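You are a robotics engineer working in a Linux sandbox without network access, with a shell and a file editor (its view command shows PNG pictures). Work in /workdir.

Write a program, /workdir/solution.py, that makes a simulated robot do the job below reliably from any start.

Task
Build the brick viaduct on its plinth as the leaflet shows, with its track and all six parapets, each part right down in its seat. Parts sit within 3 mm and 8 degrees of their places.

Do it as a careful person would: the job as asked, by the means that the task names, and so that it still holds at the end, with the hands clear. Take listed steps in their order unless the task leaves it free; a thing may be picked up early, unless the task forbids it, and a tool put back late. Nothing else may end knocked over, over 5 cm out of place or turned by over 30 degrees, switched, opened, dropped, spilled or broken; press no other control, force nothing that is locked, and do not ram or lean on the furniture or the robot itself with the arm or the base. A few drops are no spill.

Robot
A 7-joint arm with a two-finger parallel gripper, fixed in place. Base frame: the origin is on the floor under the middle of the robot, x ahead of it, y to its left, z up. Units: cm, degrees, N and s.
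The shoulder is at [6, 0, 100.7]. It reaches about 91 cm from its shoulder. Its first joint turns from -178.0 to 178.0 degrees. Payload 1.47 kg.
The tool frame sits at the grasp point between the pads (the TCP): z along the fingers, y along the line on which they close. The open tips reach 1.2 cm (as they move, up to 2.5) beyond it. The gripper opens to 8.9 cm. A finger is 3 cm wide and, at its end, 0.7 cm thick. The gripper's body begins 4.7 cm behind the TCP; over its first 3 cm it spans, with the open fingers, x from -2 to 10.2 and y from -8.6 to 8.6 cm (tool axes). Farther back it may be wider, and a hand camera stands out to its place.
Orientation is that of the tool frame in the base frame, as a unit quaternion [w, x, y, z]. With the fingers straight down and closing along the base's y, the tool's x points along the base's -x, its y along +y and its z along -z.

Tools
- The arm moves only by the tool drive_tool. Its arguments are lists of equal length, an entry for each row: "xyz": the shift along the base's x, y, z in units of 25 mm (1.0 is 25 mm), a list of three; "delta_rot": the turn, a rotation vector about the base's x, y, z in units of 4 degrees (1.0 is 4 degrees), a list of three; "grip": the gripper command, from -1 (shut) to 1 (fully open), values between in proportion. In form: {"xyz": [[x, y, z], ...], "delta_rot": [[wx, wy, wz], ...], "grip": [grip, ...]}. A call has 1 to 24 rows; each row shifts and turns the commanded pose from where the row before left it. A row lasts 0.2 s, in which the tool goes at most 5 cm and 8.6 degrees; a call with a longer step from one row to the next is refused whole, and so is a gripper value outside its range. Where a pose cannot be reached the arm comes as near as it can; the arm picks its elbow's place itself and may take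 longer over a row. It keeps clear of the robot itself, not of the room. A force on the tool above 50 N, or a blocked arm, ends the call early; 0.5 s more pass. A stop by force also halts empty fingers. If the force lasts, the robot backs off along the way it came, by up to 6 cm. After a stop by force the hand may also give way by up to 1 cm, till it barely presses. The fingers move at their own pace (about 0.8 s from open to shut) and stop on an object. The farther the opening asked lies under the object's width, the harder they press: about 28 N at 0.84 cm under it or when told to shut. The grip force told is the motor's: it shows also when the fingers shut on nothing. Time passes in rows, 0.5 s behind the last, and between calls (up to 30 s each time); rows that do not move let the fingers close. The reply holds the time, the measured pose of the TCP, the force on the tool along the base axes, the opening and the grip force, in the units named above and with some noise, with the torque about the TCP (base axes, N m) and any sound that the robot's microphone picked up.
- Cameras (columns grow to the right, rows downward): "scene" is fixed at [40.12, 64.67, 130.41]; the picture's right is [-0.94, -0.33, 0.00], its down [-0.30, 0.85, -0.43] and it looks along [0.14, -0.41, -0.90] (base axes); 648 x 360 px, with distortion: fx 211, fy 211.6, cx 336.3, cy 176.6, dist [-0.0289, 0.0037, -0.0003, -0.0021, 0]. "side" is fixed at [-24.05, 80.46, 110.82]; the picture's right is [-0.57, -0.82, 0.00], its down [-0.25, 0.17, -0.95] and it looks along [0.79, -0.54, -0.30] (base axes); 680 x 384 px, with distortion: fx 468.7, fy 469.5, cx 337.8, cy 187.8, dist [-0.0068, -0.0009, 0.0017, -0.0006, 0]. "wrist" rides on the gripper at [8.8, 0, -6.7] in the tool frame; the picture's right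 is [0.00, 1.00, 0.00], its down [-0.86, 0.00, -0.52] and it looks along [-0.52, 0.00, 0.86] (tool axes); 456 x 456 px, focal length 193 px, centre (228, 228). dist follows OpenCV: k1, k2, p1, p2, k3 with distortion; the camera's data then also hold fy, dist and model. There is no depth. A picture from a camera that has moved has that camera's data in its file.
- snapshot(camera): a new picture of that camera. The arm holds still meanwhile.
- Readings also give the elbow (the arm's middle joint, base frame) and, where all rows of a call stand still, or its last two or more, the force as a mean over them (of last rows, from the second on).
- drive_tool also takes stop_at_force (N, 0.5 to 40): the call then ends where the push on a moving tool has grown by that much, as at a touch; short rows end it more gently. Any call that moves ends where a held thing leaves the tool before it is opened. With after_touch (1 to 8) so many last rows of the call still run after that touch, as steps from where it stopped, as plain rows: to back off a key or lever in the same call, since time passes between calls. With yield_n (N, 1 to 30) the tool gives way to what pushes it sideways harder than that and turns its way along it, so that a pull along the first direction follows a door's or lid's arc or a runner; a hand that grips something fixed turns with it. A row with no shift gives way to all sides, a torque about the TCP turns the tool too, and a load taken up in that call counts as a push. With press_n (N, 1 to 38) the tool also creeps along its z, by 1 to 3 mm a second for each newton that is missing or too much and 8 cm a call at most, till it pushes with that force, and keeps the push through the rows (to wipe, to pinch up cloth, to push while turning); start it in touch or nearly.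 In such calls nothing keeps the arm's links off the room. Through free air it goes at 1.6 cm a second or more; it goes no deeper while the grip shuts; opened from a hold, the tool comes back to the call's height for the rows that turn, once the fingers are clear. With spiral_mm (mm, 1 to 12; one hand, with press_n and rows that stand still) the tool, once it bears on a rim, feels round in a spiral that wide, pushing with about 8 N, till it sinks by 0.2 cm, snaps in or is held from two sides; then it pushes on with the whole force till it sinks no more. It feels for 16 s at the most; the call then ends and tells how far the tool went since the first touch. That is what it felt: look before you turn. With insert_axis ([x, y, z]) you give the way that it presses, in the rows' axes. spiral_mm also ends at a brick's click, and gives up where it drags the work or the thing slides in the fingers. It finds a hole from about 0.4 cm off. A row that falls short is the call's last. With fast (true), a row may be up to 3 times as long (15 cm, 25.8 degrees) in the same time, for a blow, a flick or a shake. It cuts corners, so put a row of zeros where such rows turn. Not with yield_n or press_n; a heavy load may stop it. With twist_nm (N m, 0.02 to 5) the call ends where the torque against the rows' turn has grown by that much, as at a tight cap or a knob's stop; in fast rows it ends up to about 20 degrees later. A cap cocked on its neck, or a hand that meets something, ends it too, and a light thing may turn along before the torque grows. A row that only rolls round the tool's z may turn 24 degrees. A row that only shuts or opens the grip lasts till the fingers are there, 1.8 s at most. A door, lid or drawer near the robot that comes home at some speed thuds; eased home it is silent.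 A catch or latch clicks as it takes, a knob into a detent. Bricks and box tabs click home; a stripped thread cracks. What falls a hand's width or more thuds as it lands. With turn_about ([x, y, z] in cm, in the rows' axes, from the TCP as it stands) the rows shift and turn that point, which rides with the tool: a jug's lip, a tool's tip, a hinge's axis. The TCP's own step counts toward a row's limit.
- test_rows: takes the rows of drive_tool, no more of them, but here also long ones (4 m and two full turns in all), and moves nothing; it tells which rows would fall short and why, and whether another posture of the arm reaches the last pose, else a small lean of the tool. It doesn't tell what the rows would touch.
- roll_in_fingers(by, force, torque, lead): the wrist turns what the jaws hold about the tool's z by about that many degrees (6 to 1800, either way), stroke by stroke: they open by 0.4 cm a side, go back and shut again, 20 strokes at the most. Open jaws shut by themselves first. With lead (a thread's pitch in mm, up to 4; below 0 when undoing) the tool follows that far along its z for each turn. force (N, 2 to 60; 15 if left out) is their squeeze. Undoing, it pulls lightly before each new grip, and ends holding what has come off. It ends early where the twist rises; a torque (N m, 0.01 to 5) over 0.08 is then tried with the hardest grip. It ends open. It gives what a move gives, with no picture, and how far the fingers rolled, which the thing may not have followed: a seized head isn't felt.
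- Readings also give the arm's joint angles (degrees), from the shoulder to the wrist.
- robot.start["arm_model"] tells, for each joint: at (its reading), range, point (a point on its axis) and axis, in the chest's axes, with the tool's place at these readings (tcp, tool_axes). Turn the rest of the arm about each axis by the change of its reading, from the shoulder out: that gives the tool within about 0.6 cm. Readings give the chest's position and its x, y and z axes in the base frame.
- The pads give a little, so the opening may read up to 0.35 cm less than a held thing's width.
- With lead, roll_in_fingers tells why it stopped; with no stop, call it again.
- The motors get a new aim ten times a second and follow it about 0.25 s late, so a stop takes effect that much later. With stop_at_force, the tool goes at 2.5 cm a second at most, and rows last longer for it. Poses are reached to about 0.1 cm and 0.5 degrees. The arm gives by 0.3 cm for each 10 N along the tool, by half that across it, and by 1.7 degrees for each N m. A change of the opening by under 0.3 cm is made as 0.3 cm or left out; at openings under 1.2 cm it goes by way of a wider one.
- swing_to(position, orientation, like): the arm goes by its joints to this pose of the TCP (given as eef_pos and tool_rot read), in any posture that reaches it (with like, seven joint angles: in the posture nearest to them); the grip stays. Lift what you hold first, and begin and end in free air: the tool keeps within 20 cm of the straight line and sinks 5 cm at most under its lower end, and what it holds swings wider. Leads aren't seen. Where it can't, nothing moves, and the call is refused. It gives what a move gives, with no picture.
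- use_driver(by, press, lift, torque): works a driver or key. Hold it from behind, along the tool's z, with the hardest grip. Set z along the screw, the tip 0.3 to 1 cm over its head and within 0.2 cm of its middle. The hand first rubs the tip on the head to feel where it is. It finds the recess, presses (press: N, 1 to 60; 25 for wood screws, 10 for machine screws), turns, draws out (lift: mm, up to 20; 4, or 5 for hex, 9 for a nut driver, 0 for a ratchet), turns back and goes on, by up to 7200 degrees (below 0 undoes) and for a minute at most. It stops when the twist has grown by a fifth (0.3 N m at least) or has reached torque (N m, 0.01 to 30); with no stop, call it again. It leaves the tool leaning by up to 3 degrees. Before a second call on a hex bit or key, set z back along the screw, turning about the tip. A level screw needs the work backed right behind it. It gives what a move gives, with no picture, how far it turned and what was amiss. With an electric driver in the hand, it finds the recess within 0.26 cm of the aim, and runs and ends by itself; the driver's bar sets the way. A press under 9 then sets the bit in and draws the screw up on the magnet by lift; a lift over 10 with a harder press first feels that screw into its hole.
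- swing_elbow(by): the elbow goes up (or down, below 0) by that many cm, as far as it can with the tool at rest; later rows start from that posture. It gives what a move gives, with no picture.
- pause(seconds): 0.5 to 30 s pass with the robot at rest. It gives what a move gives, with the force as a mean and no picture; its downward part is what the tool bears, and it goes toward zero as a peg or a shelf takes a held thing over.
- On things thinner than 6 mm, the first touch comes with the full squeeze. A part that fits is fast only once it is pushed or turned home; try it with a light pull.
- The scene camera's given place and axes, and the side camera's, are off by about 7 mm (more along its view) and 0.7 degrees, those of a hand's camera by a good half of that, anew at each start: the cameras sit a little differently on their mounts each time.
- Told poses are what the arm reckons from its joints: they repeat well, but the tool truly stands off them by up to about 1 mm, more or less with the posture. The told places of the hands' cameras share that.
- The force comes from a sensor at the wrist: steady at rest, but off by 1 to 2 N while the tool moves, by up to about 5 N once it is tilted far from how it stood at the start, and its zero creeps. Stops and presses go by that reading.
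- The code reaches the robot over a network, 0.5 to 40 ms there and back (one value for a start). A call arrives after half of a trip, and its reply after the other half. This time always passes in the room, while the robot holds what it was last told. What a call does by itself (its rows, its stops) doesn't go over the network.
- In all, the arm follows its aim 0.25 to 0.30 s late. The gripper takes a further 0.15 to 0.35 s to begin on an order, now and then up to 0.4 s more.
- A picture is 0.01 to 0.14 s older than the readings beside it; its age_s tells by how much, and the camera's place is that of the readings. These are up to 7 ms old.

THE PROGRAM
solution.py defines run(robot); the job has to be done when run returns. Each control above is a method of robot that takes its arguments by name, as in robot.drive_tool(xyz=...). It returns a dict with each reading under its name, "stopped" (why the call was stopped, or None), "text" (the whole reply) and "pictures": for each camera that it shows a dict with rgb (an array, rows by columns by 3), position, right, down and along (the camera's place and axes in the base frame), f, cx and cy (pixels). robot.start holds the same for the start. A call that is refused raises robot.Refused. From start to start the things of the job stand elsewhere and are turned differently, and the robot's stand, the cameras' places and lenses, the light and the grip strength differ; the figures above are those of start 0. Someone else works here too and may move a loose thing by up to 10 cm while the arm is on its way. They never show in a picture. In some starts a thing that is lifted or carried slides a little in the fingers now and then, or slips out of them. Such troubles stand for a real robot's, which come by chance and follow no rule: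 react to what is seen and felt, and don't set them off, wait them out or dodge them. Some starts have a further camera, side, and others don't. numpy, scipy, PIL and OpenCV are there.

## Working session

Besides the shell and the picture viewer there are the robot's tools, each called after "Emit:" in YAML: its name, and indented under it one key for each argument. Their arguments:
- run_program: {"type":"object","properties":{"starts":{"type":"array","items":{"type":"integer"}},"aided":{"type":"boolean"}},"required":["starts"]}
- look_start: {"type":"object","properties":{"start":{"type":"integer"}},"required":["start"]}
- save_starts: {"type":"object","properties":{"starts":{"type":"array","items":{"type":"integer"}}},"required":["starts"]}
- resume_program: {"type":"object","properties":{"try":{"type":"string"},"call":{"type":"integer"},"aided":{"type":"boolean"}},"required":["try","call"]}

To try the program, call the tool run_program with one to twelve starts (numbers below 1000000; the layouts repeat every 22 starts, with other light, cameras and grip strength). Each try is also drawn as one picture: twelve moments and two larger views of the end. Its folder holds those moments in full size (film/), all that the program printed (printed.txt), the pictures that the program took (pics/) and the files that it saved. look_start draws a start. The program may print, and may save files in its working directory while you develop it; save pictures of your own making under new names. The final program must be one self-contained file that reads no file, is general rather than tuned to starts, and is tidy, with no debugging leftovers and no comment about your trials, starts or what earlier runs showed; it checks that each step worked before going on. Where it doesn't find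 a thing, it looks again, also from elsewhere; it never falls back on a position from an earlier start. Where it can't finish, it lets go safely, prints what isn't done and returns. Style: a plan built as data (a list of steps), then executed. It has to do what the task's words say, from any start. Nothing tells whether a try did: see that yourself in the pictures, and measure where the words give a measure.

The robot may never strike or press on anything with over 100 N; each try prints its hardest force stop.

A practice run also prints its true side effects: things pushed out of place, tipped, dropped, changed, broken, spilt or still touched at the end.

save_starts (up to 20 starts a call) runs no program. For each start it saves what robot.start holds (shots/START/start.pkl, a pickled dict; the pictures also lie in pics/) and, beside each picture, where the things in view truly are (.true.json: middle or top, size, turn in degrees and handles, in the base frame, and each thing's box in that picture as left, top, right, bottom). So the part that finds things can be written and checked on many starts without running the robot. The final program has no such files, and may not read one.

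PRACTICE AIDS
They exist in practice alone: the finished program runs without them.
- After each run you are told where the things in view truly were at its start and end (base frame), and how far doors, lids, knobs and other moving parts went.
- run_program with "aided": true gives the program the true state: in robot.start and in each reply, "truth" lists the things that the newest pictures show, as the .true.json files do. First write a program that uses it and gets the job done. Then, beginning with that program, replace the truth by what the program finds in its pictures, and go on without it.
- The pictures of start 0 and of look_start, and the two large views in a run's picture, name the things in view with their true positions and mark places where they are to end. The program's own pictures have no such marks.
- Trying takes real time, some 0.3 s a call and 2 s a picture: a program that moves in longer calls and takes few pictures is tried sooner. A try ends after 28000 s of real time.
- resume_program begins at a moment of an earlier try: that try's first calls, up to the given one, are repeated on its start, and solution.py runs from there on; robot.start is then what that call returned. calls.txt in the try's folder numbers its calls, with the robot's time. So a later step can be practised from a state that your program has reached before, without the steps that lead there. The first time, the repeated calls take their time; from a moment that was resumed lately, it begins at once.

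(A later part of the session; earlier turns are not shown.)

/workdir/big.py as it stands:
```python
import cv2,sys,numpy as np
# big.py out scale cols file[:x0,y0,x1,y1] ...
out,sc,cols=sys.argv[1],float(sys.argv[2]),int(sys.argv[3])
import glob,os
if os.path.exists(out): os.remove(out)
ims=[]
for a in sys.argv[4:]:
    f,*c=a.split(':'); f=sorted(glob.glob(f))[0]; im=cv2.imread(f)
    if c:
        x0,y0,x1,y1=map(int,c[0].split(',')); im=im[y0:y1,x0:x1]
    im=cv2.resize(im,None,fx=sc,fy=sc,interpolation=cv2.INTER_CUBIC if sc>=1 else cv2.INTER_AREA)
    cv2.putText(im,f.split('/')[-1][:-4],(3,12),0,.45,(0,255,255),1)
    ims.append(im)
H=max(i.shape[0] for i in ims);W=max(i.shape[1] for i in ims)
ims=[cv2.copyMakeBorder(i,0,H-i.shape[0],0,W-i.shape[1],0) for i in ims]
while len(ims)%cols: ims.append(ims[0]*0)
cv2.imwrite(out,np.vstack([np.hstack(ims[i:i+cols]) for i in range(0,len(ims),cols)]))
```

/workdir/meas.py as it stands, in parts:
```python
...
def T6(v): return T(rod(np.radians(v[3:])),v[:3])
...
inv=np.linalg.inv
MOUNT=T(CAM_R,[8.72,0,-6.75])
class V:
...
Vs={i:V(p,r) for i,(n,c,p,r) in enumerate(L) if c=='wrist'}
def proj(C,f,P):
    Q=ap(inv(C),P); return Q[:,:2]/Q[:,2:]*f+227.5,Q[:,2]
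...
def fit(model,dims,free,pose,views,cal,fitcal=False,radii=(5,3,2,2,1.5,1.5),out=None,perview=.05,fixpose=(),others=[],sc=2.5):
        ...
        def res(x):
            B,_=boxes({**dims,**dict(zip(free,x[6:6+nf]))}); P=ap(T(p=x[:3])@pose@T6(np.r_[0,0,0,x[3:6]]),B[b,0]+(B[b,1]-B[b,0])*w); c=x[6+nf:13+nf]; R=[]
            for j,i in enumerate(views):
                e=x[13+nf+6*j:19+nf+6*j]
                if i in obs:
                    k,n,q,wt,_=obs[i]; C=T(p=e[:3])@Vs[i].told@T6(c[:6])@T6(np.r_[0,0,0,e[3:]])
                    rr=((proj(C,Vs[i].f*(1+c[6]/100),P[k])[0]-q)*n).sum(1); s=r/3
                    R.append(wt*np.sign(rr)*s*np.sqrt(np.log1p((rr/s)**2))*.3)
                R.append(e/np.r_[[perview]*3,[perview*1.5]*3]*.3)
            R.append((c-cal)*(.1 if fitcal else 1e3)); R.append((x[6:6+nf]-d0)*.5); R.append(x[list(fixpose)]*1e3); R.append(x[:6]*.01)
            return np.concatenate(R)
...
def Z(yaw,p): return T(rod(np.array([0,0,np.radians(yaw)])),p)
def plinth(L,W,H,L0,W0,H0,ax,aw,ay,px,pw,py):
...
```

View /workdir/v/a.png

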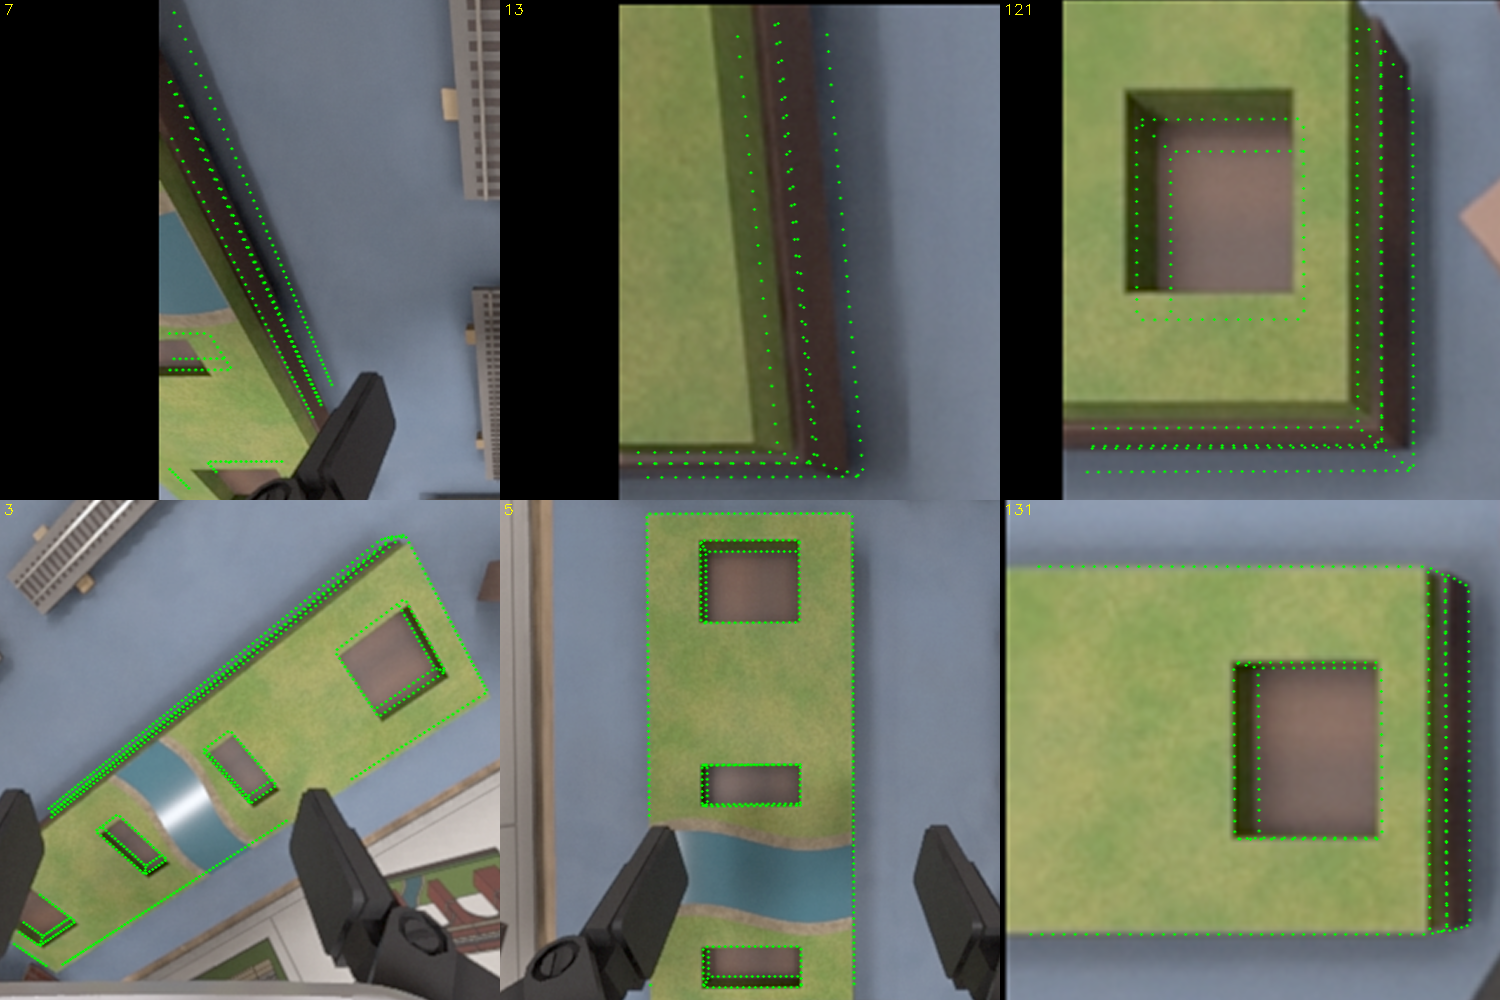

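```bash
cd /workdir; cat >> meas.py <<'E'
import json
Vs.update({100+i:V({**json.load(open(f'runs/005_start14/pics/{i:03d}_wrist.json')),'rgb':cv2.imread(f'runs/005_start14/pics/{i:03d}_wrist.png')[...,::-1]},None) for i in (21,28,31,18,26,23,16,2)})
E
cat > m1.py <<'E'
from meas import *
d=dict(L=17.8,W=5,H=2.2,L0=18.1,W0=5.3,H0=1,ax=14.5,aw=2.05,ay=2.5,px=4.5,pw=1.05,py=2.5)
def top(**d): return plinth(**{**d,'H0':d['H']-.01})[1:]
keep={i:v.img for i,v in Vs.items()}
for v in Vs.values():
    g=v.img; v.img=np.dstack([np.clip(g[...,1]-g[...,2],0,2.5)]*3)
vs=[7,13,121,3,5,131,0,1,2,4,6,22,23,128,118,16]
d,pose,cal=fit(top,d,[],Z(-90,[54,.5,75.2]),vs,np.zeros(7),fitcal=True,radii=(18,14,10,8,5,4,3),out='v/a.png',fixpose=(3,4),perview=.01)
for i,v in Vs.items(): v.img=keep[i]
d,pose,cal=fit(plinth,d,list(d),pose,vs,cal,fitcal=True,radii=(4,3,2,1.5,1.5),out='v/a.png',fixpose=(3,4),perview=.03)
E
python3 m1.py
```

```text
dims {}
pose [54.438  0.412 74.814] [  0.    -0.   -90.04] cal [ 0.244  0.012 -0.394 -0.247 -0.042  0.141  1.297]
dv {7: [0.02, 0.0, 0.03, -0.01, -0.02, -0.01], 13: [-0.0, -0.02, 0.0, 0.01, -0.0, 0.01], 121: [0.02, 0.02, 0.03, 0.02, -0.03, 0.0], 3: [0.02, -0.03, -0.0, -0.02, -0.01, 0.01], 5: [-0.02, 0.02, 0.0, -0.02, 0.01, 0.0], 131: [-0.02, 0.04, 0.02, -0.01, -0.04, -0.01], 0: [-0.03, -0.01, -0.01, -0.03, 0.01, -0.01], 1: [0.03, -0.01, -0.02, -0.0, 0.02, -0.0], 2: [-0.03, -0.01, -0.02, 0.01, 0.03, 0.01], 4: [0.02, 0.01, -0.0, -0.01, 0.0, -0.0], 6: [0.01, 0.01, -0.04, 0.01, -0.01, -0.0], 22: [-0.03, -0.04, 0.01, 0.04, 0.03, 0.02], 23: [0.01, -0.01, -0.01, 0.0, -0.01, -0.0], 128: [0.0, -0.01, 0.0, 0.0, 0.02, -0.0], 118: [0.0, 0.01, 0.0, 0.0, -0.01, -0.0], 16: [0.0, -0.0, -0.0, -0.0, 0.0, -0.0]}
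dims {'L': 17.828, 'W': 5.014, 'H': 1.763, 'L0': 18.084, 'W0': 5.199, 'H0': 0.426, 'ax': 14.506, 'aw': 2.007, 'ay': 2.452, 'px': 4.504, 'pw': 1.011, 'py': 2.449}
pose [54.46   0.421 75.613] [  0.    -0.   -89.94] cal [ 0.257  0.088 -0.478 -0.194 -0.002  0.112  0.312]
dv {7: [0.14, 0.0, 0.13, -0.03, -0.12, -0.04], 13: [0.02, -0.01, 0.02, 0.01, -0.01, -0.0], 121: [0.0, -0.01, -0.01, -0.0, 0.01, 0.01], 3: [-0.06, -0.0, -0.07, 0.06, -0.03, -0.02], 5: [-0.03, 0.01, -0.01, -0.01, 0.02, -0.01], 131: [0.01, -0.02, -0.02, 0.01, 0.03, 0.01], 0: [0.0, 0.01, 0.03, 0.0, -0.02, -0.01], 1: [0.03, 0.01, -0.01, 0.02, 0.02, 0.01], 2: [-0.04, -0.01, -0.03, 0.01, 0.04, 0.02], 4: [-0.03, -0.0, -0.01, 0.01, 0.01, 0.03], 6: [0.01, -0.02, -0.03, 0.01, 0.02, 0.01], 22: [-0.03, -0.01, 0.0, 0.01, 0.03, 0.02], 23: [0.02, 0.06, 0.03, -0.04, 0.01, 0.0], 128: [-0.01, 0.01, 0.01, -0.01, -0.0, 0.01], 118: [-0.02, -0.01, -0.02, -0.02, 0.01, -0.03], 16: [0.01, -0.01, -0.02, -0.01, -0.0, -0.0]}
```

View /workdir/v/a.png

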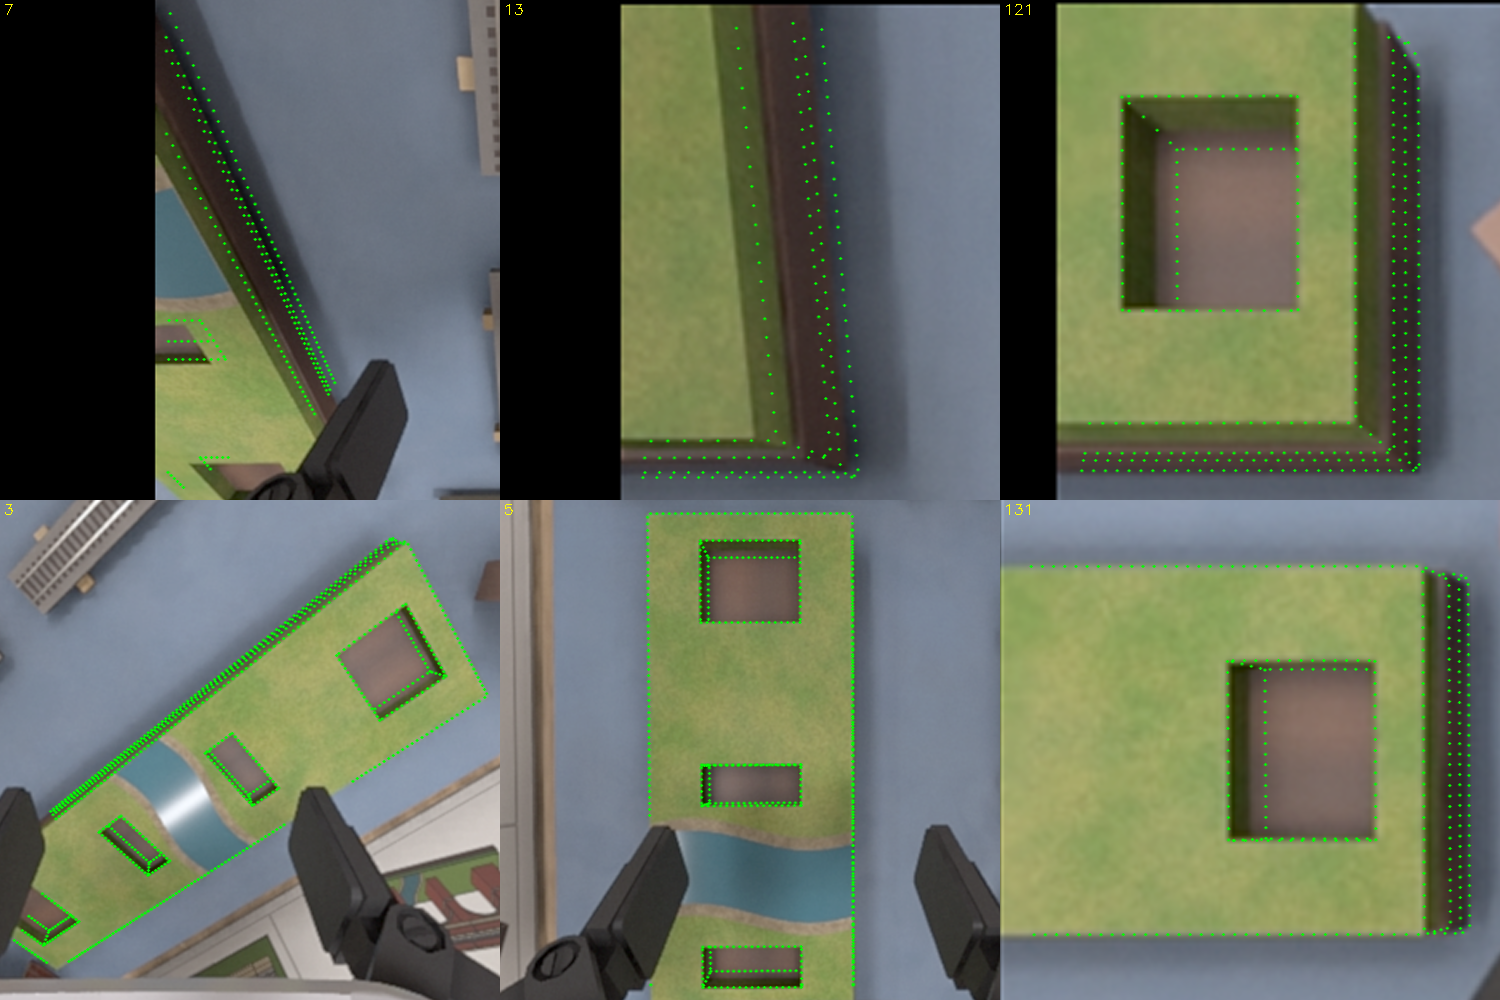

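```bash
cd /workdir; cat > m2.py <<'E'
from meas import *
for i,(n,c,p,r) in enumerate(L):
    if c=='wrist':
        tool=Vs[i].told@inv(MOUNT)
        print(i,n,p['age_s'],r['eef_pos'],(tool[:3,3]-r['eef_pos']).round(2),r['wrist_force'],r['stopped'])
E
python3 m2.py; head -c 2500 runs/006_start14/printed.txt; sed -n 24,60p runs/006_start14/calls.txt | tr '\n' ';'
```

```text
0 cal 0.083 [50.91, 0.02, 89.78] [-0.06 -0.12  0.  ] [0.6, -0.6, -0.5] None
1 cal 0.083 [52.01, 1.29, 90.34] [-0.02 -0.17  0.04] [-0.3, -0.4, 0.1] None
2 cal 0.106 [52.04, -1.26, 90.41] [-0.04 -0.04  0.04] [-0.1, 0.2, 0.5] None
3 cal 0.094 [49.68, 3.24, 86.91] [ 0.05 -0.13  0.05] [0.3, 0.1, 0.3] None
4 cal 0.079 [49.66, -3.26, 86.91] [ 0.04 -0.06  0.03] [-0.3, -0.5, 0.6] None
5 cal 0.082 [51.99, -1.01, 81.88] [-0.02 -0.02  0.02] [-0.1, -0.5, 0.1] None
6 cal 0.078 [47.21, -0.01, 86.32] [-0.07 -0.08  0.08] [-0.1, -0.4, 0.1] None
7 track 0.105 [38.97, 5.74, 80.29] [ 0.01 -0.06  0.06] [0.2, 0.0, -0.4] None
8 track 0.084 [38.96, -8.19, 80.29] [-0.01 -0.03  0.07] [0.3, -0.3, -0.3] None
9 track 0.077 [39.17, -8.07, 79.38] [-0.09 -0.08  0.08] [0.3, 0.0, 0.0] None
10 track 0.08 [36.28, -8.02, 79.61] [-0.09 -0.11  0.09] [-0.1, 0.1, 0.5] None
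11 deck 0.094 [40.51, 20.72, 79.39] [-0.04 -0.03  0.03] [0.0, -0.5, -0.1] None
12 deck 0.106 [40.51, 21.7, 79.16] [-0.   -0.04  0.04] [0.0, 0.1, -0.6] None
13 deck 0.099 [40.57, 26.09, 77.29] [-0.03 -0.06  0.03] [-0.2, 0.1, 0.2] None
14 arch 0.076 [51.98, -23.06, 81.82] [-0.01 -0.03  0.01] [-0.3, -0.4, 0.0] None
15 arch 0.103 [52.69, -27.48, 81.39] [ 0.05 -0.07  0.06] [0.3, 0.2, -0.4] None
16 arch 0.079 [53.19, -31.19, 81.3] [ 0.02 -0.13  0.02] [0.1, 0.0, 0.0] None
17 para 0.08 [49.39, -42.36, 77.24] [-0.05 -0.05  0.06] [0.0, -0.4, -0.4] None
18 para 0.086 [40.22, -38.08, 79.33] [-0.09 -0.1   0.05] [-0.2, 0.0, -0.4] None
19 para 0.079 [40.01, -38.28, 79.32] [-0.01 -0.02  0.05] [0.2, -0.2, -0.3] None
20 para 0.076 [40.0, -37.35, 79.72] [-0.02 -0.04  0.05] [0.5, -0.2, -0.5] None
21 para 0.102 [43.17, -21.89, 77.69] [-0.02 -0.04  0.01] [-0.3, 0.6, 10.9] None
22 pier 0.093 [56.02, 28.19, 89.19] [-0.01 -0.04  0.05] [0.0, 0.1, 0.3] None
23 pier 0.105 [55.03, 20.12, 85.44] [ 0.01 -0.05  0.04] [0.0, -0.1, -0.2] None
24 pier 0.088 [37.26, 35.07, 87.3] [-0.1  -0.15  0.05] [0.2, 0.2, 0.1] None
25 abut 0.1 [55.85, 35.99, 90.71] [-0.07 -0.1   0.03] [0.5, -0.3, -0.8] None
26 abut 0.087 [61.14, 37.76, 93.35] [-0.02 -0.02  0.06] [0.1, 0.2, -0.3] None
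27 abut 0.084 [60.98, 38.27, 93.28] [-0.04 -0.16  0.05] [0.3, 0.0, 0.1] None
28 abut 0.09 [58.21, 32.97, 93.27] [ 0.04 -0.14  0.03] [-0.3, 0.1, -0.1] None
cal [51.   0.  89.8] [ -0. -22.   0. 149.  -0.  22.   0.] [50.91, 0.02, 89.78] [1.2, -11.0, -1.3, 155.7, -0.2, 4.3, 0.0] None dq 124.0 3.2 1.5
cal [52.   1.3 90.3] [  3.  -2.  -1. 117.  -0.  65. -88.] [52.01, 1.29, 90.34] [4.3, 2.6, -2.8, 124.9, 0.4, 52.6, -88.6] None dq 89.0 2.6 1.6
cal [52.  -1.3 90.3] [ -3.  -2.   1. 117.   0.  65.  88.] [52.04, -1.26, 90.41] [-0.7, 2.5, -0.9, 124.9, -0.1, 52.6, 88.7] None dq 177.0 4.3 2.4
cal [49.7  3.2 86.9] [   1.   -0.   -0.  114.    7.   74. -141.] [49.68, 3.24, 86.91] [2.8, 6.7, -1.5, 124.8, 8.0, 56.2, -143.5] None dq 230.0 5.3 2.3
cal [49.7 -3.2 86.9] [ -1.  -1.   0. 114.  -7.  74. 141.] [49.66, -3.26, 86.91] [0.0, 6.8, -1.4, 124.7, -7.5, 56.3, 143.1] None dq 283.0 6.3 3.5
cal [52.  -1.  81.8] [  8.   2.   5. 116. -32.  73. 115.] [51.99, -1.01, 81.88] [7.2, 16.4, 3.7, 124.7, -40.6, 53.1, 129.8] None dq 26.0 1.3 0.7
cal [47.3  0.  86.3] [ -0. -11.   0. 127.   0.  64.   0.] [47.21, -0.01, 86.32] [1.5, -2.0, -1.5, 137.8, -0.2, 44.3, 0.1] None dq 115.0 3.0 1.9
track [39.   5.7 80.3] [ 10. -27.  -1. 140.  -0.  67. 100.] [38.97, 5.74, 80.29] [9.4, -6.9, 0.4, 156.1, 0.1, 30.8, 99.7] None dq 100.0 2.8 1.8
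track [39.  -8.3 80.3] [-13. -26.  -1. 140.  -1.  66.  76.] [38.96, -8.19, 80.29] [-13.2, -6.0, -0.8, 155.0, -0.1, 31.1, 76.0] None dq 24.0 1.5 1.0
track [39.3 -8.  79.3] [-13. -25.  -0. 139.  -0.  66. -13.] [39.17, -8.07, 79.38] [-11.2, -4.0, -2.5, 154.9, -0.2, 29.2, -13.6] None dq 89.0 2.5 1.6
track [36.2 -8.  79.6] [-12. -10.   1. 124.  -5.  90. -10.] [36.28, -8.02, 79.61] [-10.9, 7.4, -0.8, 138.3, -5.7, 59.2, -7.6] None dq 24.0 1.2 1.0
deck [40.5 20.7 79.3] [ 31. -13.   0. 129.   0.  64. 121.] [40.51, 20.72, 79.39] [29.6, 6.0, 1.4, 142.6, -0.4, 31.6, 121.3] None dq 131.0 3.4 2.0
deck [40.5 21.8 79.1] [ 26. -19.  -4. 139.  27.  54.  97.] [40.51, 21.7, 79.16] [29.8, 5.3, -2.8, 146.6, 56.0, 27.2, 66.5] None dq 27.0 1.4 0.6
deck [40.5 26.1 77.2] [ 46.   7.   0. 107. -17.  86. 141.] [40.57, 26.09, 77.29] [44.9, 24.0, -0.1, 119.4, -21.0, 56.6, 149.6] None dq 45.0 1.7 1.2
arch [ 52.  -23.   81.8] [-20.   2.   4. 118. -37.  57.  94.] [51.98, -23.06, 81.82] [-12.3, 18.1, -6.2, 124.7, -49.0, 37.7, 111.5] None dq 65.0 2.9 2.0
arch [ 52.7 -27.4  81.3] [-31.  13.   1.  98.  -0.  68. 110.] [52.69, -27.48, 81.39] [-28.5, 24.8, -2.1, 110.8, 1.0, 44.4, 108.9] None dq 36.0 2.4 1.3
arch [ 53.2 -31.2  81.3] [ -33.   18.   -0.   92.    0.   70. -168.] [53.19, -31.19, 81.3] [-33.8, 28.8, 0.4, 104.5, -0.4, 46.6, -168.3] None dq 278.0 6.4 24 36.5 s drive_tool;25 39.5 s swing_to;26 40.6 s drive_tool;27 40.6 s snapshot;28 41.8 s drive_tool;29 44.6 s swing_to;30 46.1 s drive_tool;31 46.1 s snapshot;32 47.5 s drive_tool;33 49.0 s swing_to;34 50.3 s drive_tool;35 50.3 s snapshot;36 51.7 s drive_tool;37 54.2 s swing_to;38 55.8 s drive_tool;39 55.8 s snapshot;40 57.4 s drive_tool;41 58.6 s swing_to;42 60.2 s drive_tool;43 60.2 s snapshot;44 61.8 s drive_tool;45 65.2 s swing_to;46 66.7 s drive_tool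;47 66.7 s snapshot;48 68.3 s drive_tool;49 69.7 s swing_to;50 71.2 s drive_tool;51 71.2 s snapshot;52 73.0 s drive_tool;53 74.7 s swing_to;54 76.2 s drive_tool;55 76.2 s snapshot;56 77.8 s drive_tool;57 80.7 s swing_to;58 82.9 s drive_tool;59 82.9 s snapshot;60 84.2 s drive_tool;
```

```bash
cd /workdir; cat > m1.py <<'E'
from meas import *
import meas
d=dict(L=17.8,W=5,H=2.2,L0=18.0,W0=5.2,H0=1.2,ax=14.5,aw=2.05,ay=2.5,px=4.5,pw=1.05,py=2.5)
for i in (7,13):
    v=Vs[i]; print(v.told.round(3))
    for cal in (np.r_[.257,.088,-.478,-.194,0,.11],):
        C=v.told@T6(cal)
        for uv in ([(47,151.5),(38,60),(20,0)] if i==13 else [(34,266),(0,66)]):
            r=C[:3,:3]@np.r_[(np.array(uv)-227.5)/v.f,1]
            print(i,uv,[(C[:3,3]+r*(z-C[2,3])/r[2]).round(2) for z in (77.4,75.2)])
E
python3 m1.py; python3 big.py v/a.png 4 2 m/13*:0,0,120,200 m/07*:0,40,140,320
```

```text
[[-1.000e+00 -0.000e+00 -1.000e-03  3.899e+01]
 [-1.000e-03  8.560e-01  5.170e-01 -3.040e+00]
 [ 1.000e-03  5.170e-01 -8.560e-01  8.711e+01]
 [ 0.000e+00  0.000e+00  0.000e+00  1.000e+00]]
7 (34, 266) [array([52.3,  6.1, 77.4]), array([55.23,  8.12, 75.2 ])]
7 (0, 66) [array([48.01, -4.77, 77.4 ]), array([50.01, -5.1 , 75.2 ])]
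[[-1.000e+00  0.000e+00 -1.000e-03  4.055e+01]
 [ 0.000e+00  9.940e-01  1.070e-01  2.099e+01]
 [ 1.000e-03  1.070e-01 -9.940e-01  8.713e+01]
 [ 0.000e+00  0.000e+00  0.000e+00  1.000e+00]]
13 (47, 151.5) [array([49.49, 18.23, 77.4 ]), array([51.47, 17.63, 75.2 ])]
13 (38, 60) [array([49.48, 13.95, 77.4 ]), array([51.45, 12.42, 75.2 ])]
13 (20, 0) [array([50.04, 11.35, 77.4 ]), array([52.14,  9.27, 75.2 ])]
```

View /workdir/v/a.png

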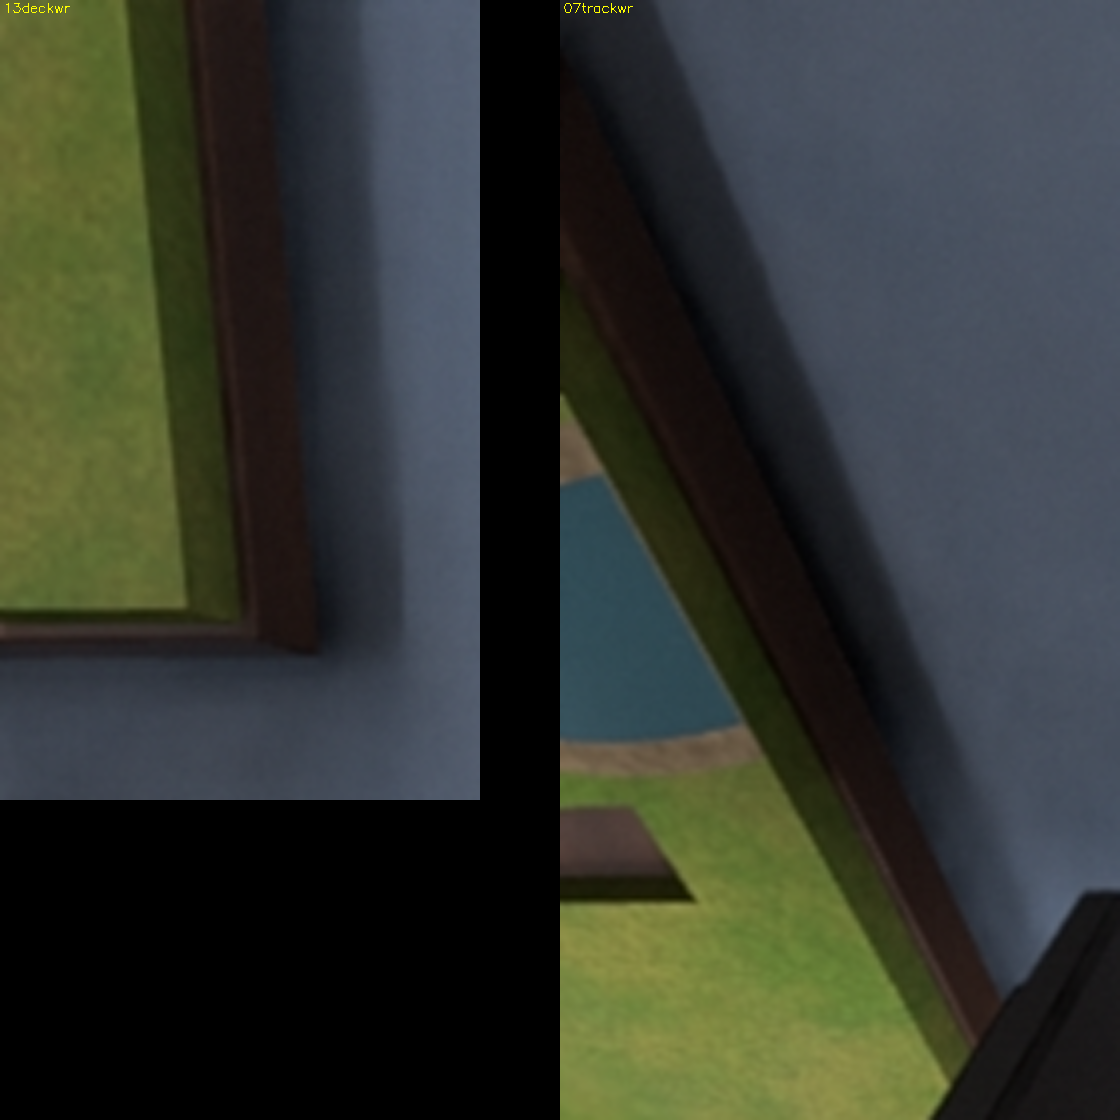

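```bash
cd /workdir; cat > m1.py <<'E'
from meas import *
v=Vs[13]; C=v.told@T6(np.r_[.257,.088,-.478,-.194,0,.11])
P=np.array([[49.446,18.25,77.376],[49.49,18.23,77.4],[49.446,18.25,76.4],[49.25,18.45,76.4],[49.25,18.45,75.2]])
print(proj(C,v.f,P),v.f,C)
E
python3 m1.py
```

```text
(array([[ 48.31804624, 151.96872811],
       [ 46.9804445 , 151.43248026],
       [ 64.34307017, 156.82352204],
       [ 68.16333415, 160.48938083],
       [ 83.91460919, 165.01289574]]), array([ 9.86249363,  9.83639665, 10.83257403, 10.85475983, 12.04748163])) 192.7 [[-9.99997150e-01  2.17592502e-03 -9.82379783e-04  4.02934939e+01]
 [ 2.05470131e-03  9.93933195e-01  1.09966281e-01  2.10265812e+01]
 [ 1.21569826e-03  1.09963949e-01 -9.93934833e-01  8.76149159e+01]
 [ 0.00000000e+00  0.00000000e+00  0.00000000e+00  1.00000000e+00]]
```

```bash
cd /workdir; cat > m1.py <<'E'
from meas import *
d=dict(L=17.8,W=5,H=2.2,L0=18.0,W0=5.2,H0=1.2,ax=14.5,aw=2.02,ay=2.46,px=4.5,pw=1.02,py=2.46)
vs=[7,13,121,3,5,131,0,1,2,4,6,22,23,128,118,16]
d,pose,cal=fit(plinth,d,list(d),Z(-90,[54.46,.42,75.2]),vs,np.r_[.257,.088,-.478,-.194,0,.11,0],fitcal=True,radii=(3,2,1.5,1.5),out='v/a.png',fixpose=(3,4),perview=.03)
E
python3 m1.py
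```

```text
dims {'L': 17.835, 'W': 5.017, 'H': 1.814, 'L0': 18.049, 'W0': 5.151, 'H0': 1.081, 'ax': 14.515, 'aw': 2.013, 'ay': 2.457, 'px': 4.508, 'pw': 1.011, 'py': 2.451}
pose [54.464  0.402 75.605] [ -0.    -0.   -89.95] cal [ 0.269  0.099 -0.558 -0.155  0.019  0.138  0.523]
dv {7: [0.02, -0.03, -0.01, 0.03, -0.0, 0.02], 13: [0.05, 0.0, 0.04, 0.01, -0.03, -0.02], 121: [0.0, -0.0, -0.01, -0.0, 0.01, 0.0], 3: [-0.06, -0.04, -0.07, 0.03, -0.06, -0.02], 5: [-0.03, 0.0, -0.01, -0.0, 0.02, -0.01], 131: [0.01, -0.02, -0.02, 0.0, 0.03, 0.01], 0: [0.0, 0.02, 0.05, 0.0, -0.03, -0.02], 1: [0.01, -0.02, 0.01, -0.02, -0.0, 0.01], 2: [-0.02, -0.0, -0.02, 0.0, 0.02, 0.01], 4: [-0.0, -0.02, -0.0, -0.0, -0.02, 0.03], 6: [-0.01, -0.02, -0.02, -0.0, 0.01, 0.01], 22: [-0.01, 0.0, 0.01, 0.01, 0.0, 0.01], 23: [0.05, 0.06, 0.02, -0.06, -0.01, -0.01], 128: [-0.01, 0.02, 0.02, -0.02, -0.0, 0.0], 118: [-0.01, -0.02, -0.03, -0.01, 0.0, -0.03], 16: [0.01, 0.07, 0.04, 0.03, 0.04, 0.01]}
```

View /workdir/v/a.png

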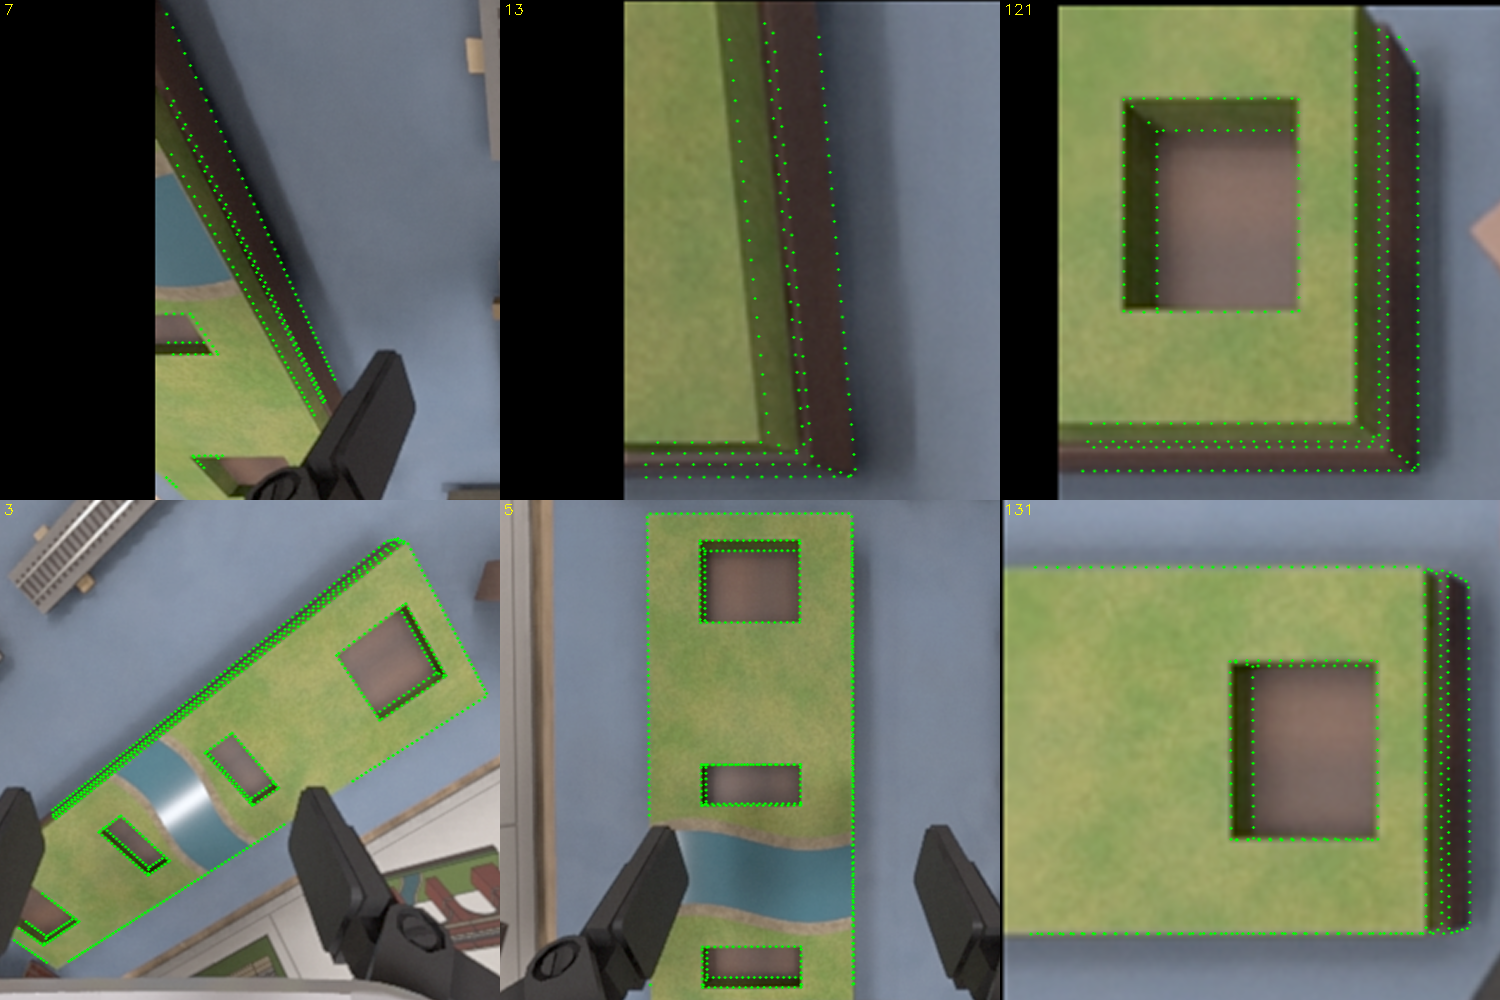

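```bash
cd /workdir; sed -i 's/R.append((c-cal)\*(.1 if fitcal else 1e3))/R.append((c-cal)*np.r_[[.1 if fitcal else 1e3]*6,1e3])/' meas.py; cat > m1.py <<'E'
from meas import *
d=dict(L=17.8,W=5,H=1.8,L0=18.0,W0=5.2,H0=1.0,ax=14.5,aw=2.02,ay=2.46,px=4.5,pw=1.02,py=2.46)
vs=[7,13,121,3,5,131,0,1,2,4,6,22,23,128,118,16]
d,pose,cal=fit(plinth,d,list(d),Z(-90,[54.46,.42,75.6]),vs,np.r_[.257,.088,-.40,-.194,0,.11,0],fitcal=True,radii=(3,2,1.5,1.5),out='v/a.png',fixpose=(3,4),perview=.03)
def arch(L,W,H,rx,ry,rz): return [(-L,-rx,-W,W,H-1,H),(rx,L,-W,W,H-1,H),(-rx,rx,-W,-ry,H-1,H),(-rx,rx,ry,W,H-1,H),(-rx,rx,-ry,ry,H-1,H-rz),(-L,-L+.5,-W,W,0,H-1),(L-.5,L,-W,W,0,H-1)]
d=dict(L=4.15,W=2,H=4.8,rx=2,ry=1.1,rz=.4)
fit(arch,d,list(d),Z(130,[52.8,-26,75.5]),[14,15,16,121,131,118],cal,radii=(5,4,3,2,1.5,1.5),out='v/b.png',fixpose=(3,4),perview=.03)
E
python3 m1.py | grep -v ^dv
```

```text
dims {'L': 17.816, 'W': 5.009, 'H': 1.922, 'L0': 17.985, 'W0': 5.146, 'H0': 1.184, 'ax': 14.499, 'aw': 2.011, 'ay': 2.454, 'px': 4.503, 'pw': 1.01, 'py': 2.447}
pose [54.473  0.413 75.471] [ -0.    -0.   -89.99] cal [ 0.269  0.113 -0.402 -0.085 -0.008  0.162  0.   ]
dims {'L': 4.138, 'W': 2.017, 'H': 4.683, 'rx': 1.983, 'ry': 1.18, 'rz': 0.021}
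pose [ 52.809 -26.091  75.32 ] [ -0.     0.   130.47] cal [ 0.269  0.113 -0.402 -0.085 -0.008  0.162  0.   ]
```

View /workdir/v/b.png

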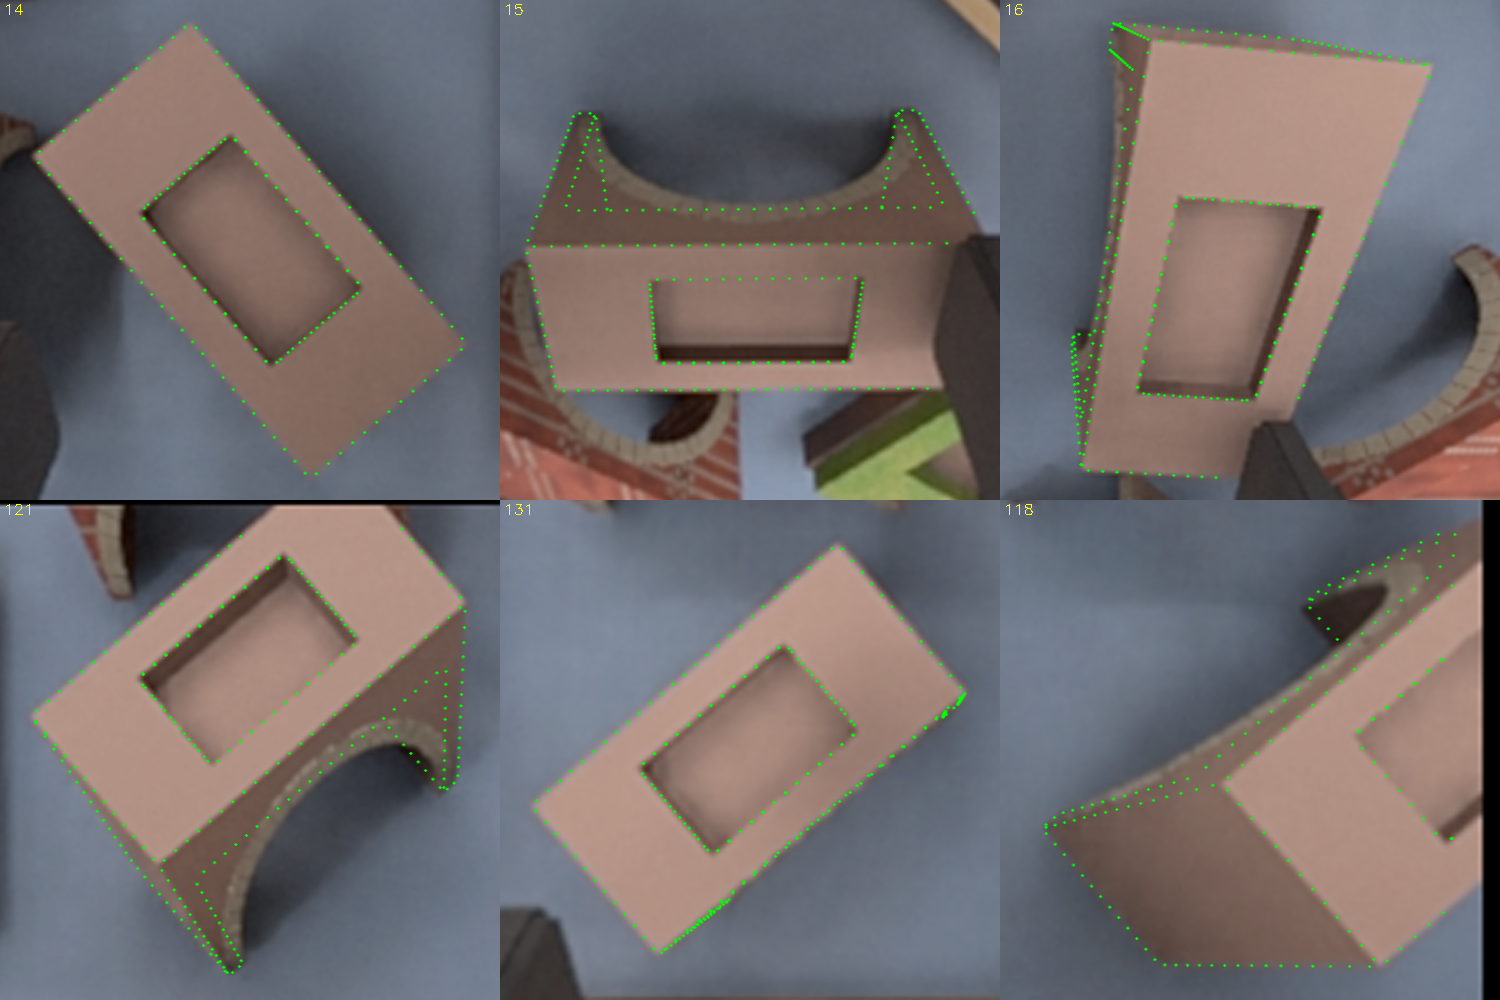

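```bash
cd /workdir; cat > m3.py <<'E'
from meas import *
cal=np.r_[0.269,0.113,-0.402,-0.085,-0.008,0.162,0]
def pier(bx,by,S,H,fx,fi,fo,w,Hw): return [(-bx,bx,-by,by,0,S),(-fx,fx,fi,fo,S,H),(-fx,fx,-fo,-fi,S,H),(-w,w,-fi,fi,S,Hw)]
d=dict(bx=.95,by=2.4,S=6.1,H=10.9,fx=.95,fi=2.1,fo=2.4,w=.25,Hw=10.8)
fit(pier,d,list(d),Z(-41,[56.1,23.45,75.2]),[22,23,25,26,128,27,28,2,1],cal,radii=(3,2,1.5,1.5),out='v/a.png',fixpose=(2,3,4),perview=.03)
def abut(bx,by,S,H,fi,w,Hd,pi,po,Ht,tw,Hr): return [(-bx,bx,-by,by,0,S),(w,bx,fi,by,S,H),(w,bx,-by,-fi,S,H),(-bx,w,-by,by,S,H),(-bx,w,-po,po,H,Hd,2),(-bx,w,pi,po,Hd,Ht,3),(-bx,w,-po,-pi,Hd,Ht,3),(-bx,w,-tw,tw,Hd,Hr,4)]
d=dict(bx=1.95,by=2.4,S=6.1,H=10.9,fi=2.1,w=1.1,Hd=11.4,pi=2.0,po=2.6,Ht=12.9,tw=1.25,Hr=11.9)
fit(abut,d,list(d),Z(2,[58.6,32.75,75.2]),[25,26,27,28,128,22],cal,radii=(3,2,1.5,1.5),out='v/b.png',fixpose=(2,3,4),perview=.03)
E
python3 m3.py | grep -v ^dv
```

```text
dims {'bx': 1.002, 'by': 2.435, 'S': 6.165, 'H': 10.832, 'fx': 0.991, 'fi': 2.054, 'fo': 2.457, 'w': 0.33, 'Hw': 10.555}
pose [56.077 23.409 75.2  ] [ -0.     0.   -41.18] cal [ 0.269  0.113 -0.402 -0.085 -0.008  0.162  0.   ]
dims {'bx': 1.988, 'by': 2.445, 'S': 6.123, 'H': 10.903, 'fi': 2.1, 'w': 1.117, 'Hd': 11.582, 'pi': 1.878, 'po': 2.663, 'Ht': 13.0, 'tw': 1.259, 'Hr': 12.091}
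pose [58.566 32.681 75.2  ] [0.  0.  2.1] cal [ 0.269  0.113 -0.402 -0.085 -0.008  0.162  0.   ]
```

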